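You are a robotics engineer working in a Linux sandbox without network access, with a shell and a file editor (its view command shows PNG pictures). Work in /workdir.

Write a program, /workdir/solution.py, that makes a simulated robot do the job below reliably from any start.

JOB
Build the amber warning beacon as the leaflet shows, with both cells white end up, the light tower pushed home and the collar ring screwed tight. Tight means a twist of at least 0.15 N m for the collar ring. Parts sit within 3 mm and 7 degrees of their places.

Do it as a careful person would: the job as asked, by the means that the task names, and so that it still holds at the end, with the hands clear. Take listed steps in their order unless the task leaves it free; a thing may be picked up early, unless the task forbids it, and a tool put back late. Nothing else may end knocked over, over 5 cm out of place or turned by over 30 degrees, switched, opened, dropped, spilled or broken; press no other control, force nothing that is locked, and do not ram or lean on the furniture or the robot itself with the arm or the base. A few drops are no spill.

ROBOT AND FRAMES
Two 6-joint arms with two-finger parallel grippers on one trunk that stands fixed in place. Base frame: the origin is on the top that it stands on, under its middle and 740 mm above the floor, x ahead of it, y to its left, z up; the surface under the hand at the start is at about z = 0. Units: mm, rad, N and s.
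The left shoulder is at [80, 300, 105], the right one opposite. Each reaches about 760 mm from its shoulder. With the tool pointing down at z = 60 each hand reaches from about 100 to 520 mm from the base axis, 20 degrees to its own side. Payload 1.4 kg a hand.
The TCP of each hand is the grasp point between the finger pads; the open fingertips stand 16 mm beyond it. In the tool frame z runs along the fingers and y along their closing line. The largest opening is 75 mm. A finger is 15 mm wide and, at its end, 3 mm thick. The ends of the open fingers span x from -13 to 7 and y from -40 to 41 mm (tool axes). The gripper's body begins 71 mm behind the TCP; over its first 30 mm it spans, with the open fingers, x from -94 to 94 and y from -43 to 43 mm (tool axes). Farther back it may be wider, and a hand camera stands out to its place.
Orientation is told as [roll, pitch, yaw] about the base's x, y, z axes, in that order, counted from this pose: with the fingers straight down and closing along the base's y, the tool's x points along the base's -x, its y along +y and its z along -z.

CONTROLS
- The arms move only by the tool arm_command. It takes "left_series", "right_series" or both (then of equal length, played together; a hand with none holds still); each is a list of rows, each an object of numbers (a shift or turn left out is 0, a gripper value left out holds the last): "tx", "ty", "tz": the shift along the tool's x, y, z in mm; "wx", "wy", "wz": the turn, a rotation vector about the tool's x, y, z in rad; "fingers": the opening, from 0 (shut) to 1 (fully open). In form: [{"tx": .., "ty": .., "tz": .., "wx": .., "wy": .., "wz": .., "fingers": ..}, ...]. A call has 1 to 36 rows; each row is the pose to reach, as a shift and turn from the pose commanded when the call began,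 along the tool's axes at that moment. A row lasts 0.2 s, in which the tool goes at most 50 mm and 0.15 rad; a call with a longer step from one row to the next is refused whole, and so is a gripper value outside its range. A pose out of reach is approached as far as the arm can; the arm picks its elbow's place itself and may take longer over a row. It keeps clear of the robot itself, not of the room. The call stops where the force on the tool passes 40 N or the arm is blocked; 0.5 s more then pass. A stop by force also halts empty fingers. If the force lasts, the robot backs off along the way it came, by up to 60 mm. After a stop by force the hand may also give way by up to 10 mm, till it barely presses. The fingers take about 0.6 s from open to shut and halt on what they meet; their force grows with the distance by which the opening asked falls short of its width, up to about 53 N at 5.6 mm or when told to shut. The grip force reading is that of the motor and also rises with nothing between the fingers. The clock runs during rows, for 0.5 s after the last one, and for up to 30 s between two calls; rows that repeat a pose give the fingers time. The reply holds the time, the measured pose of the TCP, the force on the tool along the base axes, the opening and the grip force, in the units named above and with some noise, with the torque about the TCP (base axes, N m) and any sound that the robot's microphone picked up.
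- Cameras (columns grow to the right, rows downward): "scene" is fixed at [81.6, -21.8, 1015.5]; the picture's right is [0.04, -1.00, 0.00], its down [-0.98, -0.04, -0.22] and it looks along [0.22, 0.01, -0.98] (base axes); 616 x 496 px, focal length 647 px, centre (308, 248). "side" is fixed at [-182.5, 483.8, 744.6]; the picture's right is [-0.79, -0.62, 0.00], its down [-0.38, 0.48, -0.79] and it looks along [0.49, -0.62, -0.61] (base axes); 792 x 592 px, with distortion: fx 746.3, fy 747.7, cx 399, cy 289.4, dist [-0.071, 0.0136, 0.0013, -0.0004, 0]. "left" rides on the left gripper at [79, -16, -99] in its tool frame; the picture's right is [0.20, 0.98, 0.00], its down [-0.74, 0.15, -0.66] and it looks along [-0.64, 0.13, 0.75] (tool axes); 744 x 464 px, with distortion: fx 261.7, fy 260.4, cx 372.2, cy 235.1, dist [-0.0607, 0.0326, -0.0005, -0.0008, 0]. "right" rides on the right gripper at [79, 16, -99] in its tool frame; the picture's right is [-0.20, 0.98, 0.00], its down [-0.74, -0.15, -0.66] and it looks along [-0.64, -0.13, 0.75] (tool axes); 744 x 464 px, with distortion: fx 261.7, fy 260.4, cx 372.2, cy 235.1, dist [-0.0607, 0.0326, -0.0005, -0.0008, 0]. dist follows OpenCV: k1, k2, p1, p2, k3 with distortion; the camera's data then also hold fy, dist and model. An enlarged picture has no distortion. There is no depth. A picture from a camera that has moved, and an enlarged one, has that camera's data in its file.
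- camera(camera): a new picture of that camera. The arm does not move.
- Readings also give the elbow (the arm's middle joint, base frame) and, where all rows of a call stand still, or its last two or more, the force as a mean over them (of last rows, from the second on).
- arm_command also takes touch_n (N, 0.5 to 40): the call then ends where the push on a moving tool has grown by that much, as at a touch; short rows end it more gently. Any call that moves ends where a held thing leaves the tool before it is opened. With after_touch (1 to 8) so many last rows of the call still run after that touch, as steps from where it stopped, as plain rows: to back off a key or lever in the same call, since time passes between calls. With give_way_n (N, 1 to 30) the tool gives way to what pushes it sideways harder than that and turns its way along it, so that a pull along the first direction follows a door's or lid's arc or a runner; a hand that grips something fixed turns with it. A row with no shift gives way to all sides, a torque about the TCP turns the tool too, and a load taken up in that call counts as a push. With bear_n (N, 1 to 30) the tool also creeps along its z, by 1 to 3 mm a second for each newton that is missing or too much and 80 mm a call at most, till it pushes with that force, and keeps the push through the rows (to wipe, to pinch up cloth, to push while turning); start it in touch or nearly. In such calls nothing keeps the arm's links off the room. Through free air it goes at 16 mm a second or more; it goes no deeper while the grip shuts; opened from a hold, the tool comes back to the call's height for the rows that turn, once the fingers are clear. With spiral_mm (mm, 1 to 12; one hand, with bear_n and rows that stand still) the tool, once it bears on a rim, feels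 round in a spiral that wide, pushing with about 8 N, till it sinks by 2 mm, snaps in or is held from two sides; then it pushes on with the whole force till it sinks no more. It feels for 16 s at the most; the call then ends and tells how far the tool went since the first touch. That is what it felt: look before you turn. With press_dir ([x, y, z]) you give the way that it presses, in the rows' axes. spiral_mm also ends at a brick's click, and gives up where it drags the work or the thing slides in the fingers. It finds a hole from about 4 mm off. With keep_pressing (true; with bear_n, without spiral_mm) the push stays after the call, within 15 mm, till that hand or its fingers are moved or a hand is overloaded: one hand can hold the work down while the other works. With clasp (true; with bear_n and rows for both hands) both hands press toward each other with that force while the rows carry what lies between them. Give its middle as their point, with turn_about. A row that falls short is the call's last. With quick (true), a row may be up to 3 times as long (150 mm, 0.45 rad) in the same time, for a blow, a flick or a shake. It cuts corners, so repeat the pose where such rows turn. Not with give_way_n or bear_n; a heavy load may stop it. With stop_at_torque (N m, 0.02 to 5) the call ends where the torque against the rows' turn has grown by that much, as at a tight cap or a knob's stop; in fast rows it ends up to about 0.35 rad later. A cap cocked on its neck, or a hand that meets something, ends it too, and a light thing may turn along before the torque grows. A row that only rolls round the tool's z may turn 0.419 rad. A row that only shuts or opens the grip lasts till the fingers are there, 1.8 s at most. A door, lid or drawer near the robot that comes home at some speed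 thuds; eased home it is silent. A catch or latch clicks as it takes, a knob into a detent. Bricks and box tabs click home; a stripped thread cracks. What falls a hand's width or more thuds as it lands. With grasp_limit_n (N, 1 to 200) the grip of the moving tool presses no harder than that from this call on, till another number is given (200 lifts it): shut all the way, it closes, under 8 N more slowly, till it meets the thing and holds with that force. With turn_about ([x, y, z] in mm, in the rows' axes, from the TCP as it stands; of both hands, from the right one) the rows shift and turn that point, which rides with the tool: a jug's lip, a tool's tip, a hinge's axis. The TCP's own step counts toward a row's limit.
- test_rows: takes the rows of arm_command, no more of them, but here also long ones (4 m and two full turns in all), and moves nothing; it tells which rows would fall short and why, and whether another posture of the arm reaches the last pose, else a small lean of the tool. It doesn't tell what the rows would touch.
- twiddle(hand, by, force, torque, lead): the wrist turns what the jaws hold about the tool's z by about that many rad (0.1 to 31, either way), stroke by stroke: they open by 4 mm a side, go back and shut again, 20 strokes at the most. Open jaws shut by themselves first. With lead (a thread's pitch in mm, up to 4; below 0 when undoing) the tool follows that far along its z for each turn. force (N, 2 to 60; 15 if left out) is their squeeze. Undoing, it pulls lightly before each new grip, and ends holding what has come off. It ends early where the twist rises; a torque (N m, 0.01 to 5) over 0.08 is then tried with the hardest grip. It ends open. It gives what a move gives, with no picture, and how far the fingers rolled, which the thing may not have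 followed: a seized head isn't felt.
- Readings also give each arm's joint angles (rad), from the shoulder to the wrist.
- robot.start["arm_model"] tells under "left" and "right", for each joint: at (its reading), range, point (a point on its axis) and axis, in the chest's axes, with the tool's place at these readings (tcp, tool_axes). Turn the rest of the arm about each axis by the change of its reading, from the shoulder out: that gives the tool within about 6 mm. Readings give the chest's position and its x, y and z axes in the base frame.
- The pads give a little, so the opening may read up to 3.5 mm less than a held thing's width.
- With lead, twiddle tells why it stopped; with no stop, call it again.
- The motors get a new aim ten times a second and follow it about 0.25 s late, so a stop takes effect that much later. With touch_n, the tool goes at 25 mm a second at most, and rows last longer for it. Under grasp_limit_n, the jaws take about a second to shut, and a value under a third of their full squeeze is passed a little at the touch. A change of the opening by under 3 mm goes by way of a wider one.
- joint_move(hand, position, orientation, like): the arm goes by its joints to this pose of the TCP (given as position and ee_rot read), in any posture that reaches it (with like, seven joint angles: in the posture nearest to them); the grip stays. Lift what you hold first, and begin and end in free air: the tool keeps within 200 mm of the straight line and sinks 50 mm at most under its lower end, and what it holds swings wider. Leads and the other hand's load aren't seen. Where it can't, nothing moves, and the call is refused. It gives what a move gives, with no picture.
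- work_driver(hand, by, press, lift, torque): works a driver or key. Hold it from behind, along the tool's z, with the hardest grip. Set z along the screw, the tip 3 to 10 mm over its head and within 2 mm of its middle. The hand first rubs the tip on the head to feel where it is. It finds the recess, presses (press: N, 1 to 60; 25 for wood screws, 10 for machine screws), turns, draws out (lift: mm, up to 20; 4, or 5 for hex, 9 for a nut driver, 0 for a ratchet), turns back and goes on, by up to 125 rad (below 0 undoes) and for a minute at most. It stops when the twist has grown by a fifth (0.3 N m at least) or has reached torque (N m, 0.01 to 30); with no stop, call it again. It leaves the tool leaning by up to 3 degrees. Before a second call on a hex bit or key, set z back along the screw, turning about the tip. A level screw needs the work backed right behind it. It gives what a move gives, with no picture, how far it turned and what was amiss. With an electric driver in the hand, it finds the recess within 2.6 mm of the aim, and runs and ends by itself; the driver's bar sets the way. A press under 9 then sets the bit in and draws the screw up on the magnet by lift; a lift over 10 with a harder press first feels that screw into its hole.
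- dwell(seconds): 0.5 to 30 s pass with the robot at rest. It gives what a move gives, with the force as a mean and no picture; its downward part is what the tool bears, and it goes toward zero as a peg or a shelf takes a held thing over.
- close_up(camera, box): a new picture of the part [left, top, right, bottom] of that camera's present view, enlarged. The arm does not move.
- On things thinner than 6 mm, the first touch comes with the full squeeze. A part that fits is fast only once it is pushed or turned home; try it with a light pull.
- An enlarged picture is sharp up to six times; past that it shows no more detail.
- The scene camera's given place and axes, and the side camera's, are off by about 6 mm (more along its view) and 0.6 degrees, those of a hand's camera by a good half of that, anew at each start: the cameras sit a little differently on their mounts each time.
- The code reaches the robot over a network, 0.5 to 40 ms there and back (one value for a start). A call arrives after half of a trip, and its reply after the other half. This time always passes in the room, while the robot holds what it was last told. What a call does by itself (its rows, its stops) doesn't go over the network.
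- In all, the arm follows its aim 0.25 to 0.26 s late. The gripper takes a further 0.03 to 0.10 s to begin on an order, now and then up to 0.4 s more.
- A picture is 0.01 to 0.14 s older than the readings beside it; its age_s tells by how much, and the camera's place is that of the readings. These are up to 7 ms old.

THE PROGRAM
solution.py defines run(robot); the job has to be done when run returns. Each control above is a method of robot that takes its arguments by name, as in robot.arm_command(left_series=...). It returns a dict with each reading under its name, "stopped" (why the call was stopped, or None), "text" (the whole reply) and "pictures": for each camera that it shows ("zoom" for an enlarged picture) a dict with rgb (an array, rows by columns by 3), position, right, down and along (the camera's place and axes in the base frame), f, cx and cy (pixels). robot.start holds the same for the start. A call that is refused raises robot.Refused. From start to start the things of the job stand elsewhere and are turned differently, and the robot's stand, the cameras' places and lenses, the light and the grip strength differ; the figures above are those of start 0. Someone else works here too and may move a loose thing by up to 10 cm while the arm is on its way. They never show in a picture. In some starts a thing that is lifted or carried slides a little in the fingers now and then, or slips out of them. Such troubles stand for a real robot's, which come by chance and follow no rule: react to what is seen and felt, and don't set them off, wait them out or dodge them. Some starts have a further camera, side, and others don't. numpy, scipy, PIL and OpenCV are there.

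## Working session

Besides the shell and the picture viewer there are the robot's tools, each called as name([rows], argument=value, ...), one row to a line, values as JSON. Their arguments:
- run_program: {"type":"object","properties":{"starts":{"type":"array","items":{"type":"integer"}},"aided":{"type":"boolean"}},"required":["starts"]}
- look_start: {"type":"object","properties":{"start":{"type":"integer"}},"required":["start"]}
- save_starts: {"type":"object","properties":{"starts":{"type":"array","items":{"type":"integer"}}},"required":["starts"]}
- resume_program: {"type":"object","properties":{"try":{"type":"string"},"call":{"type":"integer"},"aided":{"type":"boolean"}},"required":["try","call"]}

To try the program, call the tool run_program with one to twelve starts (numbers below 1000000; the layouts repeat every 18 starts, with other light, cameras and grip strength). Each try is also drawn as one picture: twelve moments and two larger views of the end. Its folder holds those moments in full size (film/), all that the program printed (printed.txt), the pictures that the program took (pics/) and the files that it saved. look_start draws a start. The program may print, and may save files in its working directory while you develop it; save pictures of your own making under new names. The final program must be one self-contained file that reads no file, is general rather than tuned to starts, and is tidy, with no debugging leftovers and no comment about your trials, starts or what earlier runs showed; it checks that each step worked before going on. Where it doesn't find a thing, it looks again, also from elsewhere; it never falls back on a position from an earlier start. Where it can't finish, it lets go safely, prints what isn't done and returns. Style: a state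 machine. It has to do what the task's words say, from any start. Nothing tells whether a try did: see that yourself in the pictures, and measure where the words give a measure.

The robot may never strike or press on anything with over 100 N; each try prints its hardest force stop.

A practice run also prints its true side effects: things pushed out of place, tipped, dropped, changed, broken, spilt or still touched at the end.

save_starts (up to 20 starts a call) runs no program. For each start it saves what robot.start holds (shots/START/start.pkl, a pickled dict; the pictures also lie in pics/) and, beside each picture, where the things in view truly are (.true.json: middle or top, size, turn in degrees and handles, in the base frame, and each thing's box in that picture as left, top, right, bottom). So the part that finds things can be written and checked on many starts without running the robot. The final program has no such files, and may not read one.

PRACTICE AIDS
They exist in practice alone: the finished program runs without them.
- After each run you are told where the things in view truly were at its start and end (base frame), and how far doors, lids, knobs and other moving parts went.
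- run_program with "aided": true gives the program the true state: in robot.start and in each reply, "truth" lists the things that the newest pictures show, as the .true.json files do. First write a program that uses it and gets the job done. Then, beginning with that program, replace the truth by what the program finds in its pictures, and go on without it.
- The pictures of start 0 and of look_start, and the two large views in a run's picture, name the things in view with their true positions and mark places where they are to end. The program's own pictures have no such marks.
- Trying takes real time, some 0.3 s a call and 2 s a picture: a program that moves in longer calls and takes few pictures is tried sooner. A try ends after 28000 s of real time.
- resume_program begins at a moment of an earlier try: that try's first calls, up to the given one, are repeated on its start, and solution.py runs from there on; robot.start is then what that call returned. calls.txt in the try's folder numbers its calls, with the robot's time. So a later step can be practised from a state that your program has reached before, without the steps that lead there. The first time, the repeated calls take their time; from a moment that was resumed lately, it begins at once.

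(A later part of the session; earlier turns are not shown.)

```bash
cd /workdir && cat src/60_skills.py
```

```text
# ---------------------------------------------------------------- looking, taking and putting

MIN_QUALITY, RECOGNISED, GOOD = 0.45, 0.55, 0.66
PINCH, FEEL = 0.95, 2.5
GIVE = 0.23
GRIP_DOUBT = np.array([0.5, 0.3, 0.5, 0.015, 0.03, 0.015])
SLIP_DOUBT = np.array([2.5, 0.6, 2.5, 0.03, 0.12, 0.03])
SEAT_DOUBT = np.array([1.0, 1.0, 2.0, 0.04, 0.04, 0.04])
ASKEW = np.array([4.0, 4.0, 4.0, 0.14, 0.14, 0.14])


def turned_doubt(spread, pose):
    """The covariance, in base axes, of deviations that are given along the axes of a pose."""
    axes = np.kron(np.eye(2), pose[:3, :3])
    return (axes * spread ** 2) @ axes.T


def find_askew(view, shape, result):
    """Tries whether a thing that fits poorly has tilted; gives the better fit."""
    if result.quality >= GOOD:
        return result
    tilted = find(view, shape, result.pose, np.diag(ASKEW ** 2))
    return tilted if tilted.quality > max(result.quality + 0.15, RECOGNISED) else result


def find_turn(view, shape, result):
    """Tries every turn of a thing that is round but for its small features; gives the best fit."""
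    spread = [1, 1, 1, 0.01, 0.01, 0.1]
    poses = [fit(view, shape, result.pose @ upright(0 * UP, yaw), spread).pose for yaw in np.arange(0, shape.period, 15 * DEG)]
    return max([result] + [fit(view, shape, pose, spread, 1.0) for pose in poses], key=lambda result: result.quality)


def end_for_end(pose):
    middle = apply(pose, UP * TOWER_HEIGHT / 2)
    return upright(middle, np.pi) @ shifted(pose, -middle)


def blades_seen(view, pose):
    """The tower's ends differ only by its blades. Tells how well a view bears them out: from -1, where they are
    missing, over 0, where they would be hidden, to 1."""
    points = apply(pose, BLADE_POINTS)
    shown = ~view.hidden(points, [(SHAPES["tower"], pose)] + view.screens)
    yellow = view.read(view.logs, view.project(points)[None])[0] @ CUES["yellow"]
    return float((np.clip(4 * yellow - 1.6, -1, 1) * shown).mean())


def over(pose, height, part):
    """The pose of the tool at which the part that it holds is so high over a pose."""
    return shifted(pose, UP * height) @ inverse(part.local)


class Hands:
    """The skills that the job is made of."""

    def __init__(self, link):
        self.link = link
        self.arms = [Arm(link, "right"), Arm(link, "left")]
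        self.world, self.calibration = World(self.arms), Calibration(self.arms)
        self.planner, self.base = Planner(self.world), self.world.base
        self.grip, self.width, self.pinched = None, None, PINCH_WIDTH - 0.7

    def look(self, arm, *parts, astray=0.0):
        """Measures parts in one enlarged picture; `astray` allows for their having moved by so many mm.
        Gives their poses as they are seen from the hand, and None for a part that is not seen."""
        extra = np.diag((astray * np.array([1, 1, 0.2, 0.002, 0.002, 0.03]) / 3) ** 2)
        doubts = {part: self.doubt(arm, part) + extra for part in parts}
        pad = 2 + 3 * np.sqrt(max(max(doubt[0, 0], doubt[1, 1]) for doubt in doubts.values()))
        view, tool = arm.snap(np.vstack([part.points for part in parts]), pad), arm.pose
        fingers, results = arm.fingers, {}
        for part, doubt in doubts.items():
            view.screens = [fingers] + [(other.shape, other.pose) for other in self.world.around(part, part.middle)
                                        if other.margin < 5 and not (part.rough and other.parent is part)]
            expected = results[part.parent].pose @ part.local if part.parent in results else part.pose
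            if part.parent is self.base and self.base not in results:
                doubt = doubt + self.doubt(arm, self.base)
            result = self.recognise(view, part, doubt) if part.rough else find(view, part.shape, expected, doubt)
            if part.parent or part.kind == "seal":
                level, result = result, find_askew(view, part.shape, result)
                if result is not level and not part.parent:
                    part.rest(result.pose, ASKEW)
            elif part.kind == "tower" and blades_seen(view, end_for_end(result.pose)) > blades_seen(view, result.pose) + 0.6:
                continue
            if result.quality >= (RECOGNISED if part.rough else MIN_QUALITY):
                results[part] = result
        seen = {part: inverse(tool) @ result.pose for part, result in results.items()}
        for part, result in results.items():
            result.pose = arm.pose @ seen[part]
            if part is arm.held:
                seen[part] = self.update_grip(arm, result)
            elif part.mark is not None:
                shift = (result.pose - part.pose)[:2, 3]
                if shift @ np.linalg.solve((doubts[part] - extra)[:2, :2], shift) > 9:
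                    part.rest(levelled(part.mark.guess, result.pose), NUDGED)
                self.calibration.add(arm, part.mark, result)
                part.margin = 0.0
        return [arm.pose @ seen[part] if part in seen else None for part in parts]

    def recognise(self, view, part, doubt):
        """Finds out how a part rests that only the fixed cameras have seen."""
        place = part.middle
        poses = [posed(part.shape, posture, place, yaw_of(part.pose @ inverse(posture))) for posture in POSTURES[part.kind]]
        results = [find(view, self.world.figure(part), pose, doubt) for pose in poses]
        merits = [result.quality - 0.03 * rank for rank, result in enumerate(results)]
        if part.kind == "tower":
            results += [fit(view, part.shape, end_for_end(result.pose), doubt, 1.0) for result in results]
            merits = [result.quality * (1 + 0.3 * blades_seen(view, result.pose)) - 0.03 * (rank % 2)
                      for rank, result in enumerate(results)]
        result = results[np.argmax(merits)]
        pose = min(poses, key=lambda pose: norm((pose - result.pose)[2] * [30, 30, 30, 1]))
        if part is self.base:
            result = find_turn(view, self.world.figure(part), result)
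        pose = levelled(pose, result.pose)
        part.rest(shifted(pose, place - middle_of(part.shape, pose)), part.mark.spread)
        return result

    def doubt(self, arm, part):
        if part.mark is not None:
            return self.calibration.doubt(arm, part.mark)
        return turned_doubt(SLIP_DOUBT, arm.pose) if part is arm.held else np.diag(SEAT_DOUBT ** 2)

    def update_grip(self, arm, result):
        """Weighs a sighting of the held part against how it was taken. A part that has slid is taken as seen."""
        tool = arm.pose
        prior, noise = turned_doubt(GRIP_DOUBT, tool), fit_noise(result, arm.camera[:3, 3])
        change = twist_to(tool @ self.grip, result.pose)
        weighed = np.linalg.solve(prior + noise, change)
        if change @ weighed > 20:
            self.grip = arm.held.local = inverse(tool) @ result.pose
        else:
            arm.held.local = inverse(tool) @ nudged(tool @ self.grip, prior @ weighed)
        return arm.held.local

    def must_see(self, arm, *parts, besides=()):
        """Gives the poses of parts, after a wider search if need be. Parts `besides` them may be hidden."""
        for astray in (0, 15):
            poses = self.look(arm, *besides, *parts, astray=astray)[len(besides):]
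            missing = [part for part, pose in zip(parts, poses) if pose is None]
            if not missing:
                return poses
        raise Missing(missing[0])

    def visit(self, arm, viewpoint):
        self.world.travel(arm, viewpoint, FULL_OPENING)
        if len(arm.mount_fixes) < 4:
            arm.find_fingers()

    def inspect(self, *parts):
        """Looks at parts from close by, from one side after another; gives their poses as they are seen."""
        missing = parts[0]
        for arm in sorted(self.arms, key=lambda arm: not arm.calibrated):
            viewpoints = list(itertools.islice(self.planner.viewpoints(arm, parts[0]), 0, 9, 4))
            for number, viewpoint in enumerate(viewpoints):
                self.visit(arm, viewpoint)
                poses = self.look(arm, *parts, astray=8 * number)
                missing = next((part for part, pose in zip(parts, poses) if pose is None), None)
                if missing is None:
                    if not arm.calibrated:
                        self.calibrate(arm, parts[0])
                    return poses
            if viewpoints:
                break
        raise Missing(missing)

    def calibrate(self, arm, part):
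        """Looks at a part from several sides."""
        for yaw in (-0.9, 0.9, 0.0):
            viewpoint = next(self.planner.viewpoints(arm, part, [yaw]), None)
            if viewpoint is not None:
                self.visit(arm, viewpoint)
                self.must_see(arm, part)
        if not arm.mount_fixes:
            raise Setback(f"the {arm.side} hand's camera does not make out the fingers")
        arm.calibrated = True

    def surround(self, arm, part, grasp):
        """Brings the open fingers down round a part, look by look; gives its pose."""
        planned = part.pose
        self.world.travel(arm, shifted(planned @ grasp.approach, UP * grasp.rise), grasp.opening)
        arm.open_to(grasp.opening)
        pose, = self.must_see(arm, part)
        if norm(twist_to(planned, part.pose)[:5] * [0.6, 0.6, 1, 30, 30]) > 6:
            raise Setback(f"the {part.kind} does not lie as was thought")
        if norm(twist_to(arm.pose, shifted(pose @ grasp.approach, UP * grasp.rise))[:3]) > 1.5:
            arm.glide(shifted(pose @ grasp.approach, UP * grasp.rise), tolerance=2.0)
        arm.glide(shifted(pose @ grasp.approach, UP * 4))
        pose, = self.must_see(arm, part)
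        arm.glide(pose @ grasp.approach, step=3, tolerance=0.8)
        pose, = self.must_see(arm, part)
        if norm(twist_to(arm.pose, pose @ grasp.approach)[:3]) > 3:
            raise Setback(f"the fingers are not round the {part.kind}")
        return pose if part.mark is None else nudged(pose, 0.5 * twist_to(pose, part.pose))

    def pick(self, arm, part, grasp):
        pose = self.surround(arm, part, grasp)
        if part.kind == "seal":
            arm.push(arm.pose, FEEL, arm.pose[:3, 3], rows=2)
        self.close(arm, grasp.span, HANDLING[part.kind].force)
        if not max(grasp.width - 5, 0.2 * grasp.width) < arm.opening < grasp.width + 2.5:
            arm.open_to(grasp.opening)
            raise Missing(part)
        part.ride(arm, pose @ grasp.approach @ inverse(grasp.local))
        part.local[:3, 3] -= [0, apply(part.local, grasp.local[:3, 3])[1], 0]
        arm.held, self.grip, self.width = part, part.local, arm.opening
        arm.rise(grasp.rise, step=8)
        self.must_see(arm, part)

    def unseat(self, arm, part, grasp, spot):
        """Lifts the seal ring off its boss and lets it down over a spot close by. A pinch does not hold it for long,
        so this is done without a pause."""
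        pose = self.surround(arm, part, grasp)
        self.pinch(arm)
        start, shift = arm.pose, (spot - part.pose)[:3, 3]
        for step, pace in ((UP * PINCH_LIFT, 45), (shift * [1, 1, 0] + UP * PINCH_LIFT, 25), (shift, 12)):
            arm.glide(shifted(start, step), pace)
        self.release(arm, 12)
        part.rest(upright(spot[:3, 3] - UP * (PINCH_DEPTH + 2.7)), ROUGH)
        self.withdraw(arm)
        if all(self.look(arm, part)[0] is None for _ in range(2)):
            part.rest(pose, ROUGH)
            raise Setback(f"the {part.kind} has not come off its boss")

    def close(self, arm, width, force):
        """Closes the fingers on something this wide."""
        arm.stay(2, width + 4.5)
        arm.stay(1, 0, grasp_limit_n=force)

    def pinch(self, arm):
        """Closes the fingers anew until they barely press; the seal ring squashes and slides out of a firmer grip."""
        for attempt in range(24):
            arm.stay(2, PINCH_WIDTH + 4.5)
            forces = []
            for fingers in (self.pinched, None, None):
                arm.stay(1, fingers)
                forces.append(arm.grip_force)
            force = np.mean(forces[1:])
            if PINCH - 0.55 < force < PINCH + 0.55 + 0.03 * attempt and forces[0] < force + 1:
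                return
            self.pinched = np.clip(self.pinched + np.clip((force - PINCH) / 11, -0.1, 0.3), PINCH_WIDTH - 2.2, PINCH_WIDTH + 0.8)

    def holds(self, arm):
        """Whether the part that was taken is still between the fingers."""
        return arm.opening > max(self.width - 4, self.width / 2)

    def release(self, arm, spare):
        """Opens the fingers by so much; the grip is let off before its limit is lifted."""
        opening, arm.held = min(arm.opening + spare, FULL_OPENING), None
        arm.stay(2, opening)
        arm.stay(1, opening, grasp_limit_n=NO_LIMIT)
        arm.open_to(opening)

    def withdraw(self, arm):
        """Draws the hand, with what it holds, straight up until it is above everything that is close to it."""
        load = arm.held and (arm.held.shape, arm.held.local)
        hand = self.world.hand(arm, arm.joints, arm.opening, load)
        near = [part for part in self.world.parts if not carried_by(part, [arm]) and not part.lost
                and norm(part.middle[:2] - arm.pose[:2, 3]) < 50]
        height = max([part.points[:, 2].max() for part in near], default=20) + 12 - lowest(hand)
        if height > 0:
            arm.rise(height)

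    def put_down(self, arm, spot):
        part = arm.held
        self.world.travel(arm, over(spot, HOVER, part))
        self.look(arm, part)
        arm.glide(over(spot, 4, part))
        arm.glide(over(spot, -0.5, part), step=2, adapt=False)
        self.release(arm, min(HANDLING[part.kind].spare, 12))
        part.rest(spot, NUDGED * [2, 2, 1, 1, 1, 2])
        self.withdraw(arm)
        self.must_see(arm, part)

    def target(self, arm, part):
        """Looks at the held part and at what it goes on, and gives its seat as seen from the hand. The board is of
        no help when it is seen edge on."""
        if part.kind == "tower" and unit(arm.camera[:3, 3] - part.pose[:3, 3])[2] > 0.4:
            board = self.world.part("board")
            pose, _ = self.must_see(arm, board, part, besides=[self.base])
            turn = np.pi * round((yaw_of(part.seat) - yaw_of(board.local)) / np.pi)
            return upright(apply(pose, UP * SOCKET_TOP), yaw_of(pose) + turn)
        return self.must_see(arm, self.base, part)[0] @ part.seat

    def align(self, arm, part, height, tolerance, bias=0.0):
        """Corrects, look by look, until the held part is right over its seat, shifted by `bias`; gives that place."""
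        lever = {"board": 14, "tower": 4}.get(part.kind, 0)
        for _ in range(10):
            target = shifted(self.target(arm, part), bias)
            twist = twist_to(part.pose, shifted(target, UP * height))
            if norm(twist[:2]) + lever * abs(twist[5]) < tolerance and abs(twist[2]) < 1.8 and norm(twist[3:5]) < 0.035:
                return target
            if self.planner.strain(arm, over(target, height, part), arm.opening, 0.2, skip=[part]) == np.inf:
                raise Setback(f"the {part.kind} cannot be brought over its seat as it is held")
            arm.glide(over(target, height, part), step=5)
            tolerance *= 1.12
        raise Setback(f"the {part.kind} cannot be lined up with its seat")

    def insert(self, arm, part, release):
        """Lowers the held part, step by step and under the eye of the hand's camera, to `release` mm over its seat."""
        *stops, last = HANDLING[part.kind].stops
        self.world.travel(arm, over(self.base.pose @ part.seat, stops[0], part))
        for height, below in zip(stops, stops[1:] + [last]):
            arm.glide(over(self.align(arm, part, height, 1.5 if height == stops[0] else 0.9), below, part), step=5)
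        target = self.enter(arm, part) if HANDLING[part.kind].entry else self.align(arm, part, last, 0.45)
        if (part.pose - target)[2, 3] > release + 0.5:
            arm.glide(over(target, release, part), step=2, adapt=False)
        self.unsettle()

    def enter(self, arm, part):
        """Lowers the held part past the rim on which it could catch, and gives its seat. If it does catch, its
        height is known, which tells how far the camera has misjudged it along the line of sight."""
        handling, misjudged, sight = HANDLING[part.kind], 0.0, 0 * UP
        for feel in (0, 0, 1.2, -1.2, 2.4, -2.4):
            target = self.align(arm, part, handling.stops[-1], 0.45, (misjudged + feel) * sight * [1, 1, 0])
            arm.glide(over(target, handling.entry - 5.3, part), step=1.5, adapt=False)
            seat = self.target(arm, part)
            height, sight = (part.pose - seat)[2, 3], unit(part.pose[:3, 3] - arm.camera[:3, 3])
            if height < handling.entry - 2:
                return target
            misjudged = np.clip((height - handling.entry) / sight[2], -1.5, 1.5)
            arm.rise(handling.stops[-1] + 1 - height, step=3)
        raise Setback(f"the {part.kind} does not go in")

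    def unsettle(self):
        """The base has been touched, and may stand a little differently now."""
        self.base.rest(levelled(self.base.mark.guess, self.base.pose), NUDGED)
        self.base.margin = 0.0

    def press_home(self, arm, pose):
        """Pushes straight down on the thing at this pose, harder and harder; tells whether it was heard to snap in."""
        start, point, self.link.sounds = arm.pose, pose[:3, 3], []

        def level():
            return frame([*start[:2, 3], arm.pose[2, 3] - 0.5], start[:3, :3])

        for force in (3, 6, 8, 10, 12, 14, 17, 20):
            arm.push(level(), force, point)
            if self.link.sounds:
                arm.push(level(), force + 4, point)
                break
        arm.push(shifted(level(), UP * (0.5 + GIVE * force)), 0, point)
        return any("snap" in sound or "click" in sound for sound in self.link.sounds)

    def plug(self, arm, part):
        """Pushes the held tower home; tells whether it snapped in. Blades that stand beside their slots are slid
        about. They are not lifted, because they take the board along as soon as they are in."""
        start, axes = arm.pose, (self.base.pose @ part.seat)[:3, :2]
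        for shift in ((0, 0), (0, 2.2), (0, -2.2), (3, 0), (-3, 0)):
            if any(shift):
                arm.push(frame([*(start[:3, 3] + axes @ shift)[:2], arm.pose[2, 3]], start[:3, :3]), 1.5, part.pose[:3, 3])
            if self.press_home(arm, part.pose):
                return True
        return False

    def press_on(self, arm, part):
        """Pushes a part home with the fingertips on its top."""
        yaws, top = self.planner.stroke(arm), self.world.top(part)
        self.world.travel(arm, self.planner.astride(yaws[len(yaws) // 2], top + 14), 3)
        for height in (6, 0.5):
            axis = upright(self.must_see(arm, self.base, part)[1][:3, 3] * [1, 1, 0])
            arm.glide(self.planner.astride(yaws[len(yaws) // 2], top + height, axis), step=3)
        self.press_home(arm, shifted(axis, UP * top))
        self.unsettle()
        self.withdraw(arm)

    def set_on_thread(self, arm, part):
        """Lets the held collar sink until it rests on the thread."""
        start = arm.pose
        for _ in range(3):
            arm.push(frame([*start[:2, 3], arm.pose[2, 3] - 1.5], start[:3, :3]), 2, part.pose[:3, 3], rows=2)
        arm.push(frame([*start[:2, 3], arm.pose[2, 3] + 0.5], start[:3, :3]), 0, part.pose[:3, 3], rows=1)

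    def straddle(self, arm, yaw, tips, opening):
        """Brings the open fingers down on both sides of the beacon; gives the base's pose as seen from there."""
        outward, tool = self.planner.outward(arm), arm.pose
        height, now = tool[2, 3] - FINGERTIP, outward + wrapped(yaw_of(tool @ frame(rotation=TOOL_DOWN)) - outward)
        if norm(twist_to(tool, self.planner.astride(now, height))[[0, 1, 3, 4]] * [1, 1, 50, 50]) < 6:
            arm.open_to(opening)
            yaws = np.linspace(now, yaw, int(abs(yaw - now) / (7.5 * DEG)) + 2)[1:]
            path = [arm.joints_for(self.planner.astride(between, height)) for between in yaws]
            if any(q is None for q in path) or arm.play(path):
                raise Setback(f"the {arm.side} hand could not turn about the beacon")
        else:
            self.withdraw(arm)
            self.world.travel(arm, self.planner.astride(yaw, self.world.top(self.base) + 8), opening)
            arm.open_to(opening)
        for tolerance in (None, 0.8) if arm.pose[2, 3] - FINGERTIP > tips + 10 else (0.8,):
            pose = upright(self.must_see(arm, self.base)[0][:3, 3])
            arm.glide(self.planner.astride(yaw, tips + (0 if tolerance else 8), pose), step=8, tolerance=tolerance)
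        return pose

    def centre_seal(self, arm):
        """Closes the fingers lightly on the thread below the seal ring, which pushes it to the middle; twice, crosswise."""
        yaws = self.planner.stroke(arm)
        for index in (max(len(yaws) // 2 - 7, 0), min(len(yaws) // 2 + 8, len(yaws) - 1)):
            self.straddle(arm, yaws[index], 41, 70)
            arm.stay(1, 0, grasp_limit_n=8)
            self.release(arm, 20)
            self.unsettle()
        arm.rise(34)


# ---------------------------------------------------------------- screwing the collar

FREE_PRESS, HARD_PRESS = 8.0, 21.0
SNUG, JAMMED, TIGHT, AMPLE = 0.09, 0.2, 0.24, 0.34
COLLAR_HOME = 35.0


class Screwing:
    """Turns the collar stroke by stroke. The hand presses down so that the mat holds the base, and the twist is
    told by how far the soft wrist trails its aim, less what it trails while the collar runs free."""

    def __init__(self, hands, arm):
        self.hands, self.arm, self.planner = hands, arm, hands.planner
        self.collar, self.base = hands.world.part("collar"), hands.base
        self.free_lags, self.turned, self.axis = [], 0.0, None

    def height(self):
        """Measures the collar; gives the height of its foot on the base."""
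        base, collar = self.hands.must_see(self.arm, self.base, self.collar)
        self.collar.local = self.collar.seat = frame(UP * (inverse(base) @ collar)[2, 3])
        return self.collar.local[2, 3]

    def take(self, yaw):
        self.axis = self.hands.straddle(self.arm, yaw, self.collar.local[2, 3] + HANDLING["collar"].tips, 71)
        self.hands.close(self.arm, HANDLING["collar"].width, NO_LIMIT)
        if abs(self.arm.opening - HANDLING["collar"].width) > 4:
            self.leave()
            raise Setback("the fingers did not close on the collar")

    def leave(self):
        """Takes the press and the twist off, and lets go."""
        arm = self.arm
        yaw, tips = yaw_of(arm.pose @ frame(rotation=TOOL_DOWN)), arm.pose[2, 3] - FINGERTIP - self.axis[2, 3]
        q = arm.joints_for(self.planner.astride(yaw, tips + 1, self.axis))
        arm.play([arm.joints if q is None else q] * 2, adapt=False)
        self.hands.release(arm, 13.5)
        self.hands.unsettle()

    def turn(self, yaws, press):
        """Turns through these yaws; gives the twist in N m by which the wrist then trails, clockwise."""
        arm, tips = self.arm, self.arm.pose[2, 3] - FINGERTIP - self.axis[2, 3] - 0.3
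        path = [arm.joints_for(self.planner.astride(yaw, tips, self.axis)) for yaw in yaws]
        if any(q is None for q in path) or arm.play([arm.straining(q, press, self.axis[:3, 3]) for q in path], adapt=False):
            self.leave()
            raise Setback("the hand was stopped while it turned the collar")
        return STIFFNESS[5] * (arm.solve(arm.command, strict=False)[5] - arm.joints[5])

    def twist(self, lag):
        return lag - (np.median(self.free_lags) if len(self.free_lags) > 3 else 0.15)

    def run_down(self):
        """One stroke; tells whether the collar has begun to bind."""
        yaws, binds = self.planner.stroke(self.arm), False
        self.take(yaws[0])
        for piece in np.array_split(yaws[1:], round(len(yaws) / 6)):
            lag = self.turn(piece, FREE_PRESS if self.turned > np.pi else FREE_PRESS / 2)
            self.turned += len(piece) * 6 * DEG
            binds = self.twist(lag) > (SNUG if self.collar.local[2, 3] < COLLAR_HOME + 1.8 else JAMMED)
            if binds:
                break
            self.free_lags.append(lag)
        self.leave()
        return binds

    def back_off(self):
        """Undoes the collar until it has dropped back to the start of the thread."""
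        while self.turned > -np.pi / 2:
            yaws = self.planner.stroke(self.arm)[::-1]
            self.take(yaws[0])
            for piece in np.array_split(yaws[1:], 3):
                self.turn(piece, FREE_PRESS)
            self.leave()
            self.turned -= abs(yaws[-1] - yaws[0])
        self.turned = 0.0

    def tighten(self):
        """Turns on in small steps under a hard press; gives the twist that the collar has taken."""
        yaws, twists = self.planner.stroke(self.arm), [0.0]
        start = yaws[max(len(yaws) // 2 - 5, 0)]
        self.take(start)
        for press in np.linspace(0, HARD_PRESS, 4)[1:]:
            self.turn([start] * 2, press)
        for yaw in np.arange(start, max(start - 64 * DEG, yaws[-1]), -4 * DEG)[1:]:
            twists.append(self.twist(self.turn([yaw] * 2, HARD_PRESS)))
            if min(twists[-2:]) > AMPLE or sum(twist > TIGHT for twist in twists) > 4:
                break
        self.turn([yaw_of(self.arm.pose @ frame(rotation=TOOL_DOWN))] * 2, HARD_PRESS / 2)
        self.leave()
        return float(np.mean(twists[-2:]))
```

```bash
cd /workdir && cat src/70_job.py && cat src/12_parts.py && cat src/00_head.py
```

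```text
# ---------------------------------------------------------------- the job

EASY, PATIENCE, STAMINA = 2.8, 6, 30


class Job:
    """The state machine. Each state is a method that gives the next one; `decide` picks the step that is due."""

    def __init__(self, robot):
        self.hands = Hands(Link(robot))
        self.world, self.planner, self.base = self.hands.world, self.hands.planner, self.hands.base
        self.survey = Survey(self.hands.link, self.world)
        self.screwing = Screwing(self.hands, self.world.arms[0])
        self.sited = self.tight = False
        self.placed, self.setback, self.tries = None, None, 0
        self.visits, self.setbacks, self.stagings = (collections.Counter() for _ in range(3))

    def run(self):
        state = self.begin
        while state is not None:
            stage = len(self.waiting), state.__name__
            self.visits[stage] += 1
            if self.setbacks[stage] >= PATIENCE or (self.visits[stage] > STAMINA and state != self.decide):
                state = self.finish
            try:
                state = state()
            except Setback as setback:
                print(f"{state.__name__}: {setback}")
                self.setback, state = setback, self.recover
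                self.setbacks[stage] += 1

    @property
    def waiting(self):
        """The parts that are still to be fitted, in the leaflet's order."""
        return [part for part in self.world.parts if part.kind in SEAT_HEIGHTS and not part.fitted]

    @property
    def due(self):
        """The part whose turn it is; of the two cells, one that is at hand."""
        alike = [part for part in self.waiting if part.kind == self.waiting[0].kind]
        return min(alike, key=lambda part: (part.lost, part.parent is None), default=None)

    @property
    def holding(self):
        return next((arm for arm in self.world.arms if arm.held), None)

    def begin(self):
        for arm in self.world.arms:
            arm.find_fingers()
        self.survey.locate()
        self.world.park()
        return self.decide

    def decide(self):
        due, arm = self.due, self.holding
        if arm and not self.base.lost:
            return self.fit if arm.held is due and self.tries < 2 and not self.base.rough else self.set_aside
        if not arm and any(part.rough and not part.lost for part in self.world.parts):
            return self.measure
        if self.base.lost or (due and due.lost):
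            return self.search
        if self.placed:
            return self.check
        if due is None:
            return self.finish if self.tight else self.screw
        if not self.sited:
            return self.site
        return self.unseat if due.on_boss else self.fetch

    def search(self):
        self.survey.locate()
        for part in (self.base, self.due):
            if part and part.lost:
                self.survey.refuted.clear()
                raise Setback(f"the {part.kind} is nowhere to be seen")
        return self.decide

    def measure(self):
        """Looks from close by at one of the things that have only been seen from afar."""
        hand = self.world.arms[0].pose[:3, 3]
        part = min((part for part in self.world.parts if part.rough and not part.lost),
                   key=lambda part: (part is not self.base, norm(part.middle - hand)))
        try:
            self.hands.inspect(part)
        except Missing:
            self.survey.refuted.append((part.kind, part.middle))
            raise
        if part.on_boss:
            self.survey.find_holder(part)
        return self.decide

    def site(self):
        """Sets the base where the hand can fit every part and turn the collar."""
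        plan = None if self.world.part("tower").fitted else self.planner.site([p for p in self.waiting if not p.lost])
        if plan is None or self.carry_out(plan, self.base):
            self.sited = True
        return self.decide

    def unseat(self):
        """Moves the seal ring off its boss, to where it can be taken by its wall."""
        part = self.due
        plan = self.planner.unseating(part)
        if plan is None:
            self.sited = False
            raise Setback(f"no way to take the {part.kind} off its boss")
        if plan.arm.calibrated:
            self.hands.unseat(plan.arm, part, plan.grasp, plan.spot)
        else:
            self.hands.calibrate(plan.arm, part)
        return self.decide

    def fetch(self):
        """Takes the part that is due; if it cannot go to its seat as it lies, it is laid down better first."""
        part = self.due
        cost, plan = self.planner.direct(part)
        if cost > EASY and (plan is None or self.stagings[part] < 1):
            plan = self.planner.staged(part) or plan
        if plan is None or self.stagings[part] > PATIENCE:
            self.sited = False
            raise Setback(f"no way to take the {part.kind} to its place")
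        if self.carry_out(plan, part) and plan.spot is not None:
            self.stagings[part] += 1
        return self.decide

    def carry_out(self, plan, part):
        """Takes a part as planned, and lays it down if the plan says so. An arm is calibrated before its first use."""
        if not plan.arm.calibrated:
            self.hands.calibrate(plan.arm, part)
            return False
        self.tries = 0
        self.survey.refuted.clear()
        self.hands.pick(plan.arm, part, plan.grasp)
        if plan.spot is not None:
            self.hands.put_down(plan.arm, plan.spot)
        return True

    def set_aside(self):
        arm = self.holding
        self.sited &= arm.held is not self.base
        self.hands.put_down(arm, self.planner.aside(arm, arm.held))
        return self.decide

    def fit(self):
        hands, arm = self.hands, self.holding
        part = arm.held
        self.tries += 1
        cost, part.seat, release = self.planner.best_seat(arm, part, inverse(part.local), arm.opening, gap=0.4)
        if cost == np.inf:
            return self.set_aside
        hands.insert(arm, part, release)
        home = part.kind != "tower" or hands.plug(arm, part)
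        if part.kind == "collar":
            hands.set_on_thread(arm, part)
        hands.release(arm, HANDLING[part.kind].clear)
        part.ride(self.base, self.base.pose @ part.seat)
        self.placed = part
        hands.withdraw(arm)
        return self.check if home and part.kind != "seal" else self.settle

    def settle(self):
        """Presses the tower home, or centres the seal ring so that it drops onto its shoulder."""
        self.tries += 1
        if self.placed.kind == "tower":
            self.hands.press_on(self.world.arms[0], self.placed)
        else:
            self.hands.centre_seal(self.world.arms[0])
        return self.check

    def check(self):
        """Looks whether the part that was put in sits in its place. If it does not, the tower and the seal ring are
        settled again; any other part is taken again as it is."""
        part = self.placed
        base, pose = self.hands.inspect(self.base, part)
        error = twist_to(base @ part.seat, pose)
        part.fitted = norm(error[:2]) < 2.8 and -4 < error[2] < 2.2 and norm(error[3:5]) < 7 * DEG
        if part.kind in ("tower", "seal") and not part.fitted and self.tries < PATIENCE:
            return self.settle
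        self.placed = None
        if not part.fitted:
            part.local = inverse(base) @ pose
            raise Setback(f"the {part.kind} does not sit in its place")
        self.world.shunned.clear()
        return self.decide

    def screw(self):
        if not self.screwing.run_down():
            if self.screwing.turned > 10 * np.pi:
                raise Setback("the collar does not take the thread")
            self.screwing.height()
            return self.decide
        if self.screwing.height() > COLLAR_HOME + 2.5:
            self.screwing.back_off()
            raise Setback("the collar binds before it is home")
        return self.tighten

    def tighten(self):
        twist = self.screwing.tighten()
        self.tight = twist > TIGHT and abs(self.screwing.height() - COLLAR_HOME) < 2.5
        if twist > 2 * SNUG and not self.tight:
            raise Setback("the collar is not tight yet")
        return self.decide

    def recover(self):
        """Takes stock after a setback: what has left the hand, what has gone missing; then the hand is drawn clear."""
        arm, missing, self.setback = self.holding, getattr(self.setback, "part", None), None
        self.world.shunned += [(arm, arm.joints) for arm in self.world.arms]
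        if arm and not self.hands.holds(arm):
            self.dropped(arm, arm.held)
        elif missing and not carried_by(missing, self.world.arms):
            self.miss(missing)
        for arm in self.world.arms:
            self.hands.withdraw(arm)
        return self.decide

    def dropped(self, arm, part):
        """A part has left the hand. It is looked for in its seat if it was over that, or else on the table below."""
        self.hands.release(arm, HANDLING[part.kind].width + 4 - arm.opening)
        if part.seat is not None and norm(part.middle - self.base.middle) < 20:
            part.ride(self.base, self.base.pose @ part.seat)
            self.placed = part
        else:
            part.rest(posed(part.shape, POSTURES[part.kind][0], part.middle, yaw_of(part.pose)), ROUGH)
            self.sited &= part is not self.base

    def miss(self, part):
        """A part was not seen where it should be. First it is given a closer look, then it is searched for."""
        if part.fitted:
            part.fitted, self.placed = False, part
            return
        lost = part.rough or part.parent is not None
        part.rest(part.pose, ROUGH)
        part.lost = lost
        self.sited &= part is not self.base
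        self.placed = None if part is self.placed else self.placed

    def finish(self):
        """Lays down what is still held, takes the hands away, and tells how the job stands."""
        for step in (self.set_aside, self.recover, self.set_aside, self.recover, self.retreat):
            try:
                if self.holding or step == self.retreat:
                    step()
            except Setback as setback:
                print(setback)
        undone = [f"fitting the {part.kind}" for part in self.waiting] + ["tightening the collar"] * (not self.tight)
        print("Not done: " + ", ".join(undone) if undone else "The beacon is built.")

    def retreat(self):
        for arm in self.world.arms:
            self.hands.withdraw(arm)
        arm = self.world.arms[0]
        self.world.travel(arm, max((arm.lookout(*lookout) for lookout in LOOKOUTS),
                                   key=lambda q: self.world.room(arm, q, FULL_OPENING)))


def run(robot):
    Job(robot).run()
# ---------------------------------------------------------------- the parts, each in its own frame (z up, 0 at its foot)

WELL_X, WELL_FLOOR, NECK_TOP = 9.2, 38.5, 53.3
POST_Y, POST_SHOULDER, POST_TIP = 14.4, 65.5, 74.0
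SEAL_HEIGHT, SEAL_WALL, HOLDER_TOP = 3.5, 22.7, 16.0
SOCKET_TOP, TOWER_HALF, TOWER_HEIGHT, BLADE_LENGTH = 11.6, 6.3, 23.6, 8.1
BLADE_POINTS = np.array([(x, 0, z) for x in (-3.35, 3.35) for z in np.linspace(-1.5, -6, 8)])
SEAT_HEIGHTS = {"cell": WELL_FLOOR, "board": 66.0, "tower": 66.0 + SOCKET_TOP, "seal": 46.0, "lens": 50.0, "collar": 41.5}


def base_shape():
    edges = [Rim(29.75, 0, "dark", "up", "near"), Rim(29.75, 7.65, "dark", "in", "far"),
             Flank((29.75, 0), (29.75, 7.65), "dark"), Rim(27.2, 7.65, "yellow", "up", "near"),
             Flank((27.3, 15), (27.3, 32), "yellow"), Rim(24.65, 33, "yellow", "out", "near"),
             Flank((24.9, 38), (24.9, 43), "dark"), Rim(24.8, 44, "dark", "in", "far"),
             Rim(20.05, NECK_TOP, "dark", "in", "far"), Rim(20.05, NECK_TOP, "faint", "down", "near")]
    solids = [Tube(29.75, 0, 7.65), Tube(27.2, 0, 32.7), Tube(24.65, 0, 44), Tube(20.05, 0, NECK_TOP - 0.8)]
    for k in (-1, 1):
        well, post = (k * WELL_X, 0), (0, k * POST_Y)
        edges += [Rim(8.5, NECK_TOP, "faint", "in", "near", well, seen=ASLANT),
                  Rim(8.15, NECK_TOP - 0.8, "faint", "in", "far", well, seen=ASLANT),
                  Rim(8.1, NECK_TOP, "light", "in", "near", well, seen=STEEP),
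                  Flank((2.65, NECK_TOP), (2.65, POST_SHOULDER), "faint", post),
                  Flank((1.66, POST_SHOULDER), (1.66, 70.8), "dark", post),
                  Flank((1.66, 70.8), (0.4, POST_TIP), "dark", post)]
        solids += [Tube(2.65, 0, POST_SHOULDER, at=post), Tube(1.66, 0, 71, at=post), Tube(0.9, 0, POST_TIP, at=post)]
    return Shape(edges, solids, np.pi)


def cell_shape():
    return Shape([Rim(7.5, 0, "blue", "up", "near", seen=ABOVE), Flank((7.5, 0), (7.5, 18.1), "blue"),
                  Rim(7.75, 18.1, "blue", "down", "near"), Flank((7.75, 18.1), (7.75, 25.5), "white"),
                  Rim(7.55, 25.5, "white", "in", "far"), Rim(4.32, 25.5, "dark"), Rim(3.03, 26.6, "dark", "out"),
                  Rim(7.5, 0, "blue", "in", "far"), Rim(7.65, 25.3, "white", "down", "near", seen=BELOW)],
                 [Tube(7.5, 0, 25.5), Tube(2.9, 0, 26.6)])


def board_shape():
    socket = (-8.48, -6.0, 1.3), (8.48, 6.0, SOCKET_TOP)
    edges = [Rim(18.55, 1.3, "white", "in", "far"), Rim(18.55, -0.2, "white", "up", "near")] + box_outline(*socket, "dark")
    for y in (-POST_Y, POST_Y):
        edges += [Rim(3.25, 1.3, "yellow", at=(0, y)), Rim(2.3, 1.3, "yellow", "out", at=(0, y))]
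    return Shape(edges, [Tube(18.55, -0.3, 1.4), Box(*socket)], np.pi)


def tower_shape():
    """The foot of the tower is that of its white body; the blades reach below it."""
    body = (-TOWER_HALF, -TOWER_HALF, 0), (TOWER_HALF, TOWER_HALF, TOWER_HEIGHT)
    edges = box_outline(*body, "white")
    for quarter, z in itertools.product(range(4), (4.4, 11.8, 19.2)):
        turn = rot(UP * quarter * np.pi / 2)
        lamp = [(TOWER_HALF + 0.35, 2.57 * a, z + 2.57 * b) for a, b in ((-1, -1), (1, -1), (1, 1), (-1, 1))]
        edges += outline(lamp @ turn.T, "yellow", turn[:, 0])
    for x in (-3.35, 3.35):
        edges += [Line((x + k * 1.52, 0, 0), (x + k * 1.52, 0, 2 - BLADE_LENGTH), "yellow", (-k, 0, 0)) for k in (-1, 1)]
        edges += [Line((x - 0.4, 0, -BLADE_LENGTH), (x + 0.4, 0, -BLADE_LENGTH), "yellow", UP)]
    return Shape(edges, [Box(*body)], np.pi)


def seal_shape():
    return Shape([Rim(24.65, 0, "red", "up", "near"), Rim(24.5, SEAL_HEIGHT, "red", "in", "far"),
                  Rim(20.6, SEAL_HEIGHT, "red", "out", "near"), Rim(20.9, SEAL_HEIGHT, "light", "out", "far")],
                 [Tube(24.65, 0, SEAL_HEIGHT, 20.6)])


def lens_shape():
    return Shape([Rim(24.6, 0, "amber", "up", "near"), Flank((22.2, 14), (21.25, 52), "amber"),
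                  Rim(19.6, 58.7, "amber", "in", "far")],
                 [Tube(24.8, 0, 2.5), Tube(21.2, 0, 55), Tube(19.3, 0, 58.2), Tube(12, 0, 62)])


def collar_shape():
    return Shape([Rim(29.45, 0, "dark", "up", "near"), Flank((29.25, 2), (29.25, 17.5), "dark"),
                  Rim(28.25, 19.5, "dark", "in", "far"), Rim(23.05, 19.5, "dark", "out", "near"),
                  Rim(25.8, 0, "dark", "up", "far")],
                 [Tube(29.2, 0, 17, 26.0), Tube(28.2, 17, 19.5, 23.05)])


def holder_shape():
    """The pink slab on whose boss the seal ring comes; the boss is at its origin."""
    slab = (-34, -36, 3), (110, 36, HOLDER_TOP)
    pockets = [Rim(8.1, HOLDER_TOP, "dark", at=(55.9, y)) for y in (-18, 18)]
    return Shape(box_outline(*slab, "red") + pockets, [Box((-36, -38, 0), (112, 38, 3)), Box(*slab), Tube(19.5, 0, 29.5)], 2 * np.pi)


def on_side(radius, roll=0.0):
    return frame(UP * radius, rot([np.pi / 2, 0, 0]) @ rot(UP * roll))


SHAPES = {"base": base_shape(), "cell": cell_shape(), "board": board_shape(), "tower": tower_shape(),
          "seal": seal_shape(), "lens": lens_shape(), "collar": collar_shape(), "holder": holder_shape()}
# The ways in which each thing may rest on the table.
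POSTURES = {kind: [frame()] for kind in SHAPES}
POSTURES["cell"].append(on_side(7.5))
POSTURES["seal"] = [frame(UP * z) for z in (25, 0, HOLDER_TOP)]
POSTURES["tower"] = [on_side(6.65), on_side(6.65, np.pi / 2)]


"""Builds the amber warning beacon: cells, flasher board, light tower, seal ring, lens and collar ring.

Parts are found in the fixed cameras and then measured in enlarged hand-camera pictures by fitting their
outlines. The same pictures calibrate each arm, whose readings are some degrees off. A state machine takes the
leaflet's steps in order, looks at the result of each one, and repeats what did not work.
Units: mm, rad, N. Poses are 4 x 4 matrices in the base frame.
"""
import collections
import functools
import itertools

import cv2
import numpy as np
from scipy import ndimage

UP = np.array([0.0, 0.0, 1.0])
DEG = np.pi / 180


class Setback(Exception):
    """A step did not work out; the state machine looks again and decides what to repeat."""


class Missing(Setback):
    def __init__(self, part):
        super().__init__(f"the {part.kind} is not where it was expected")
        self.part = part
```

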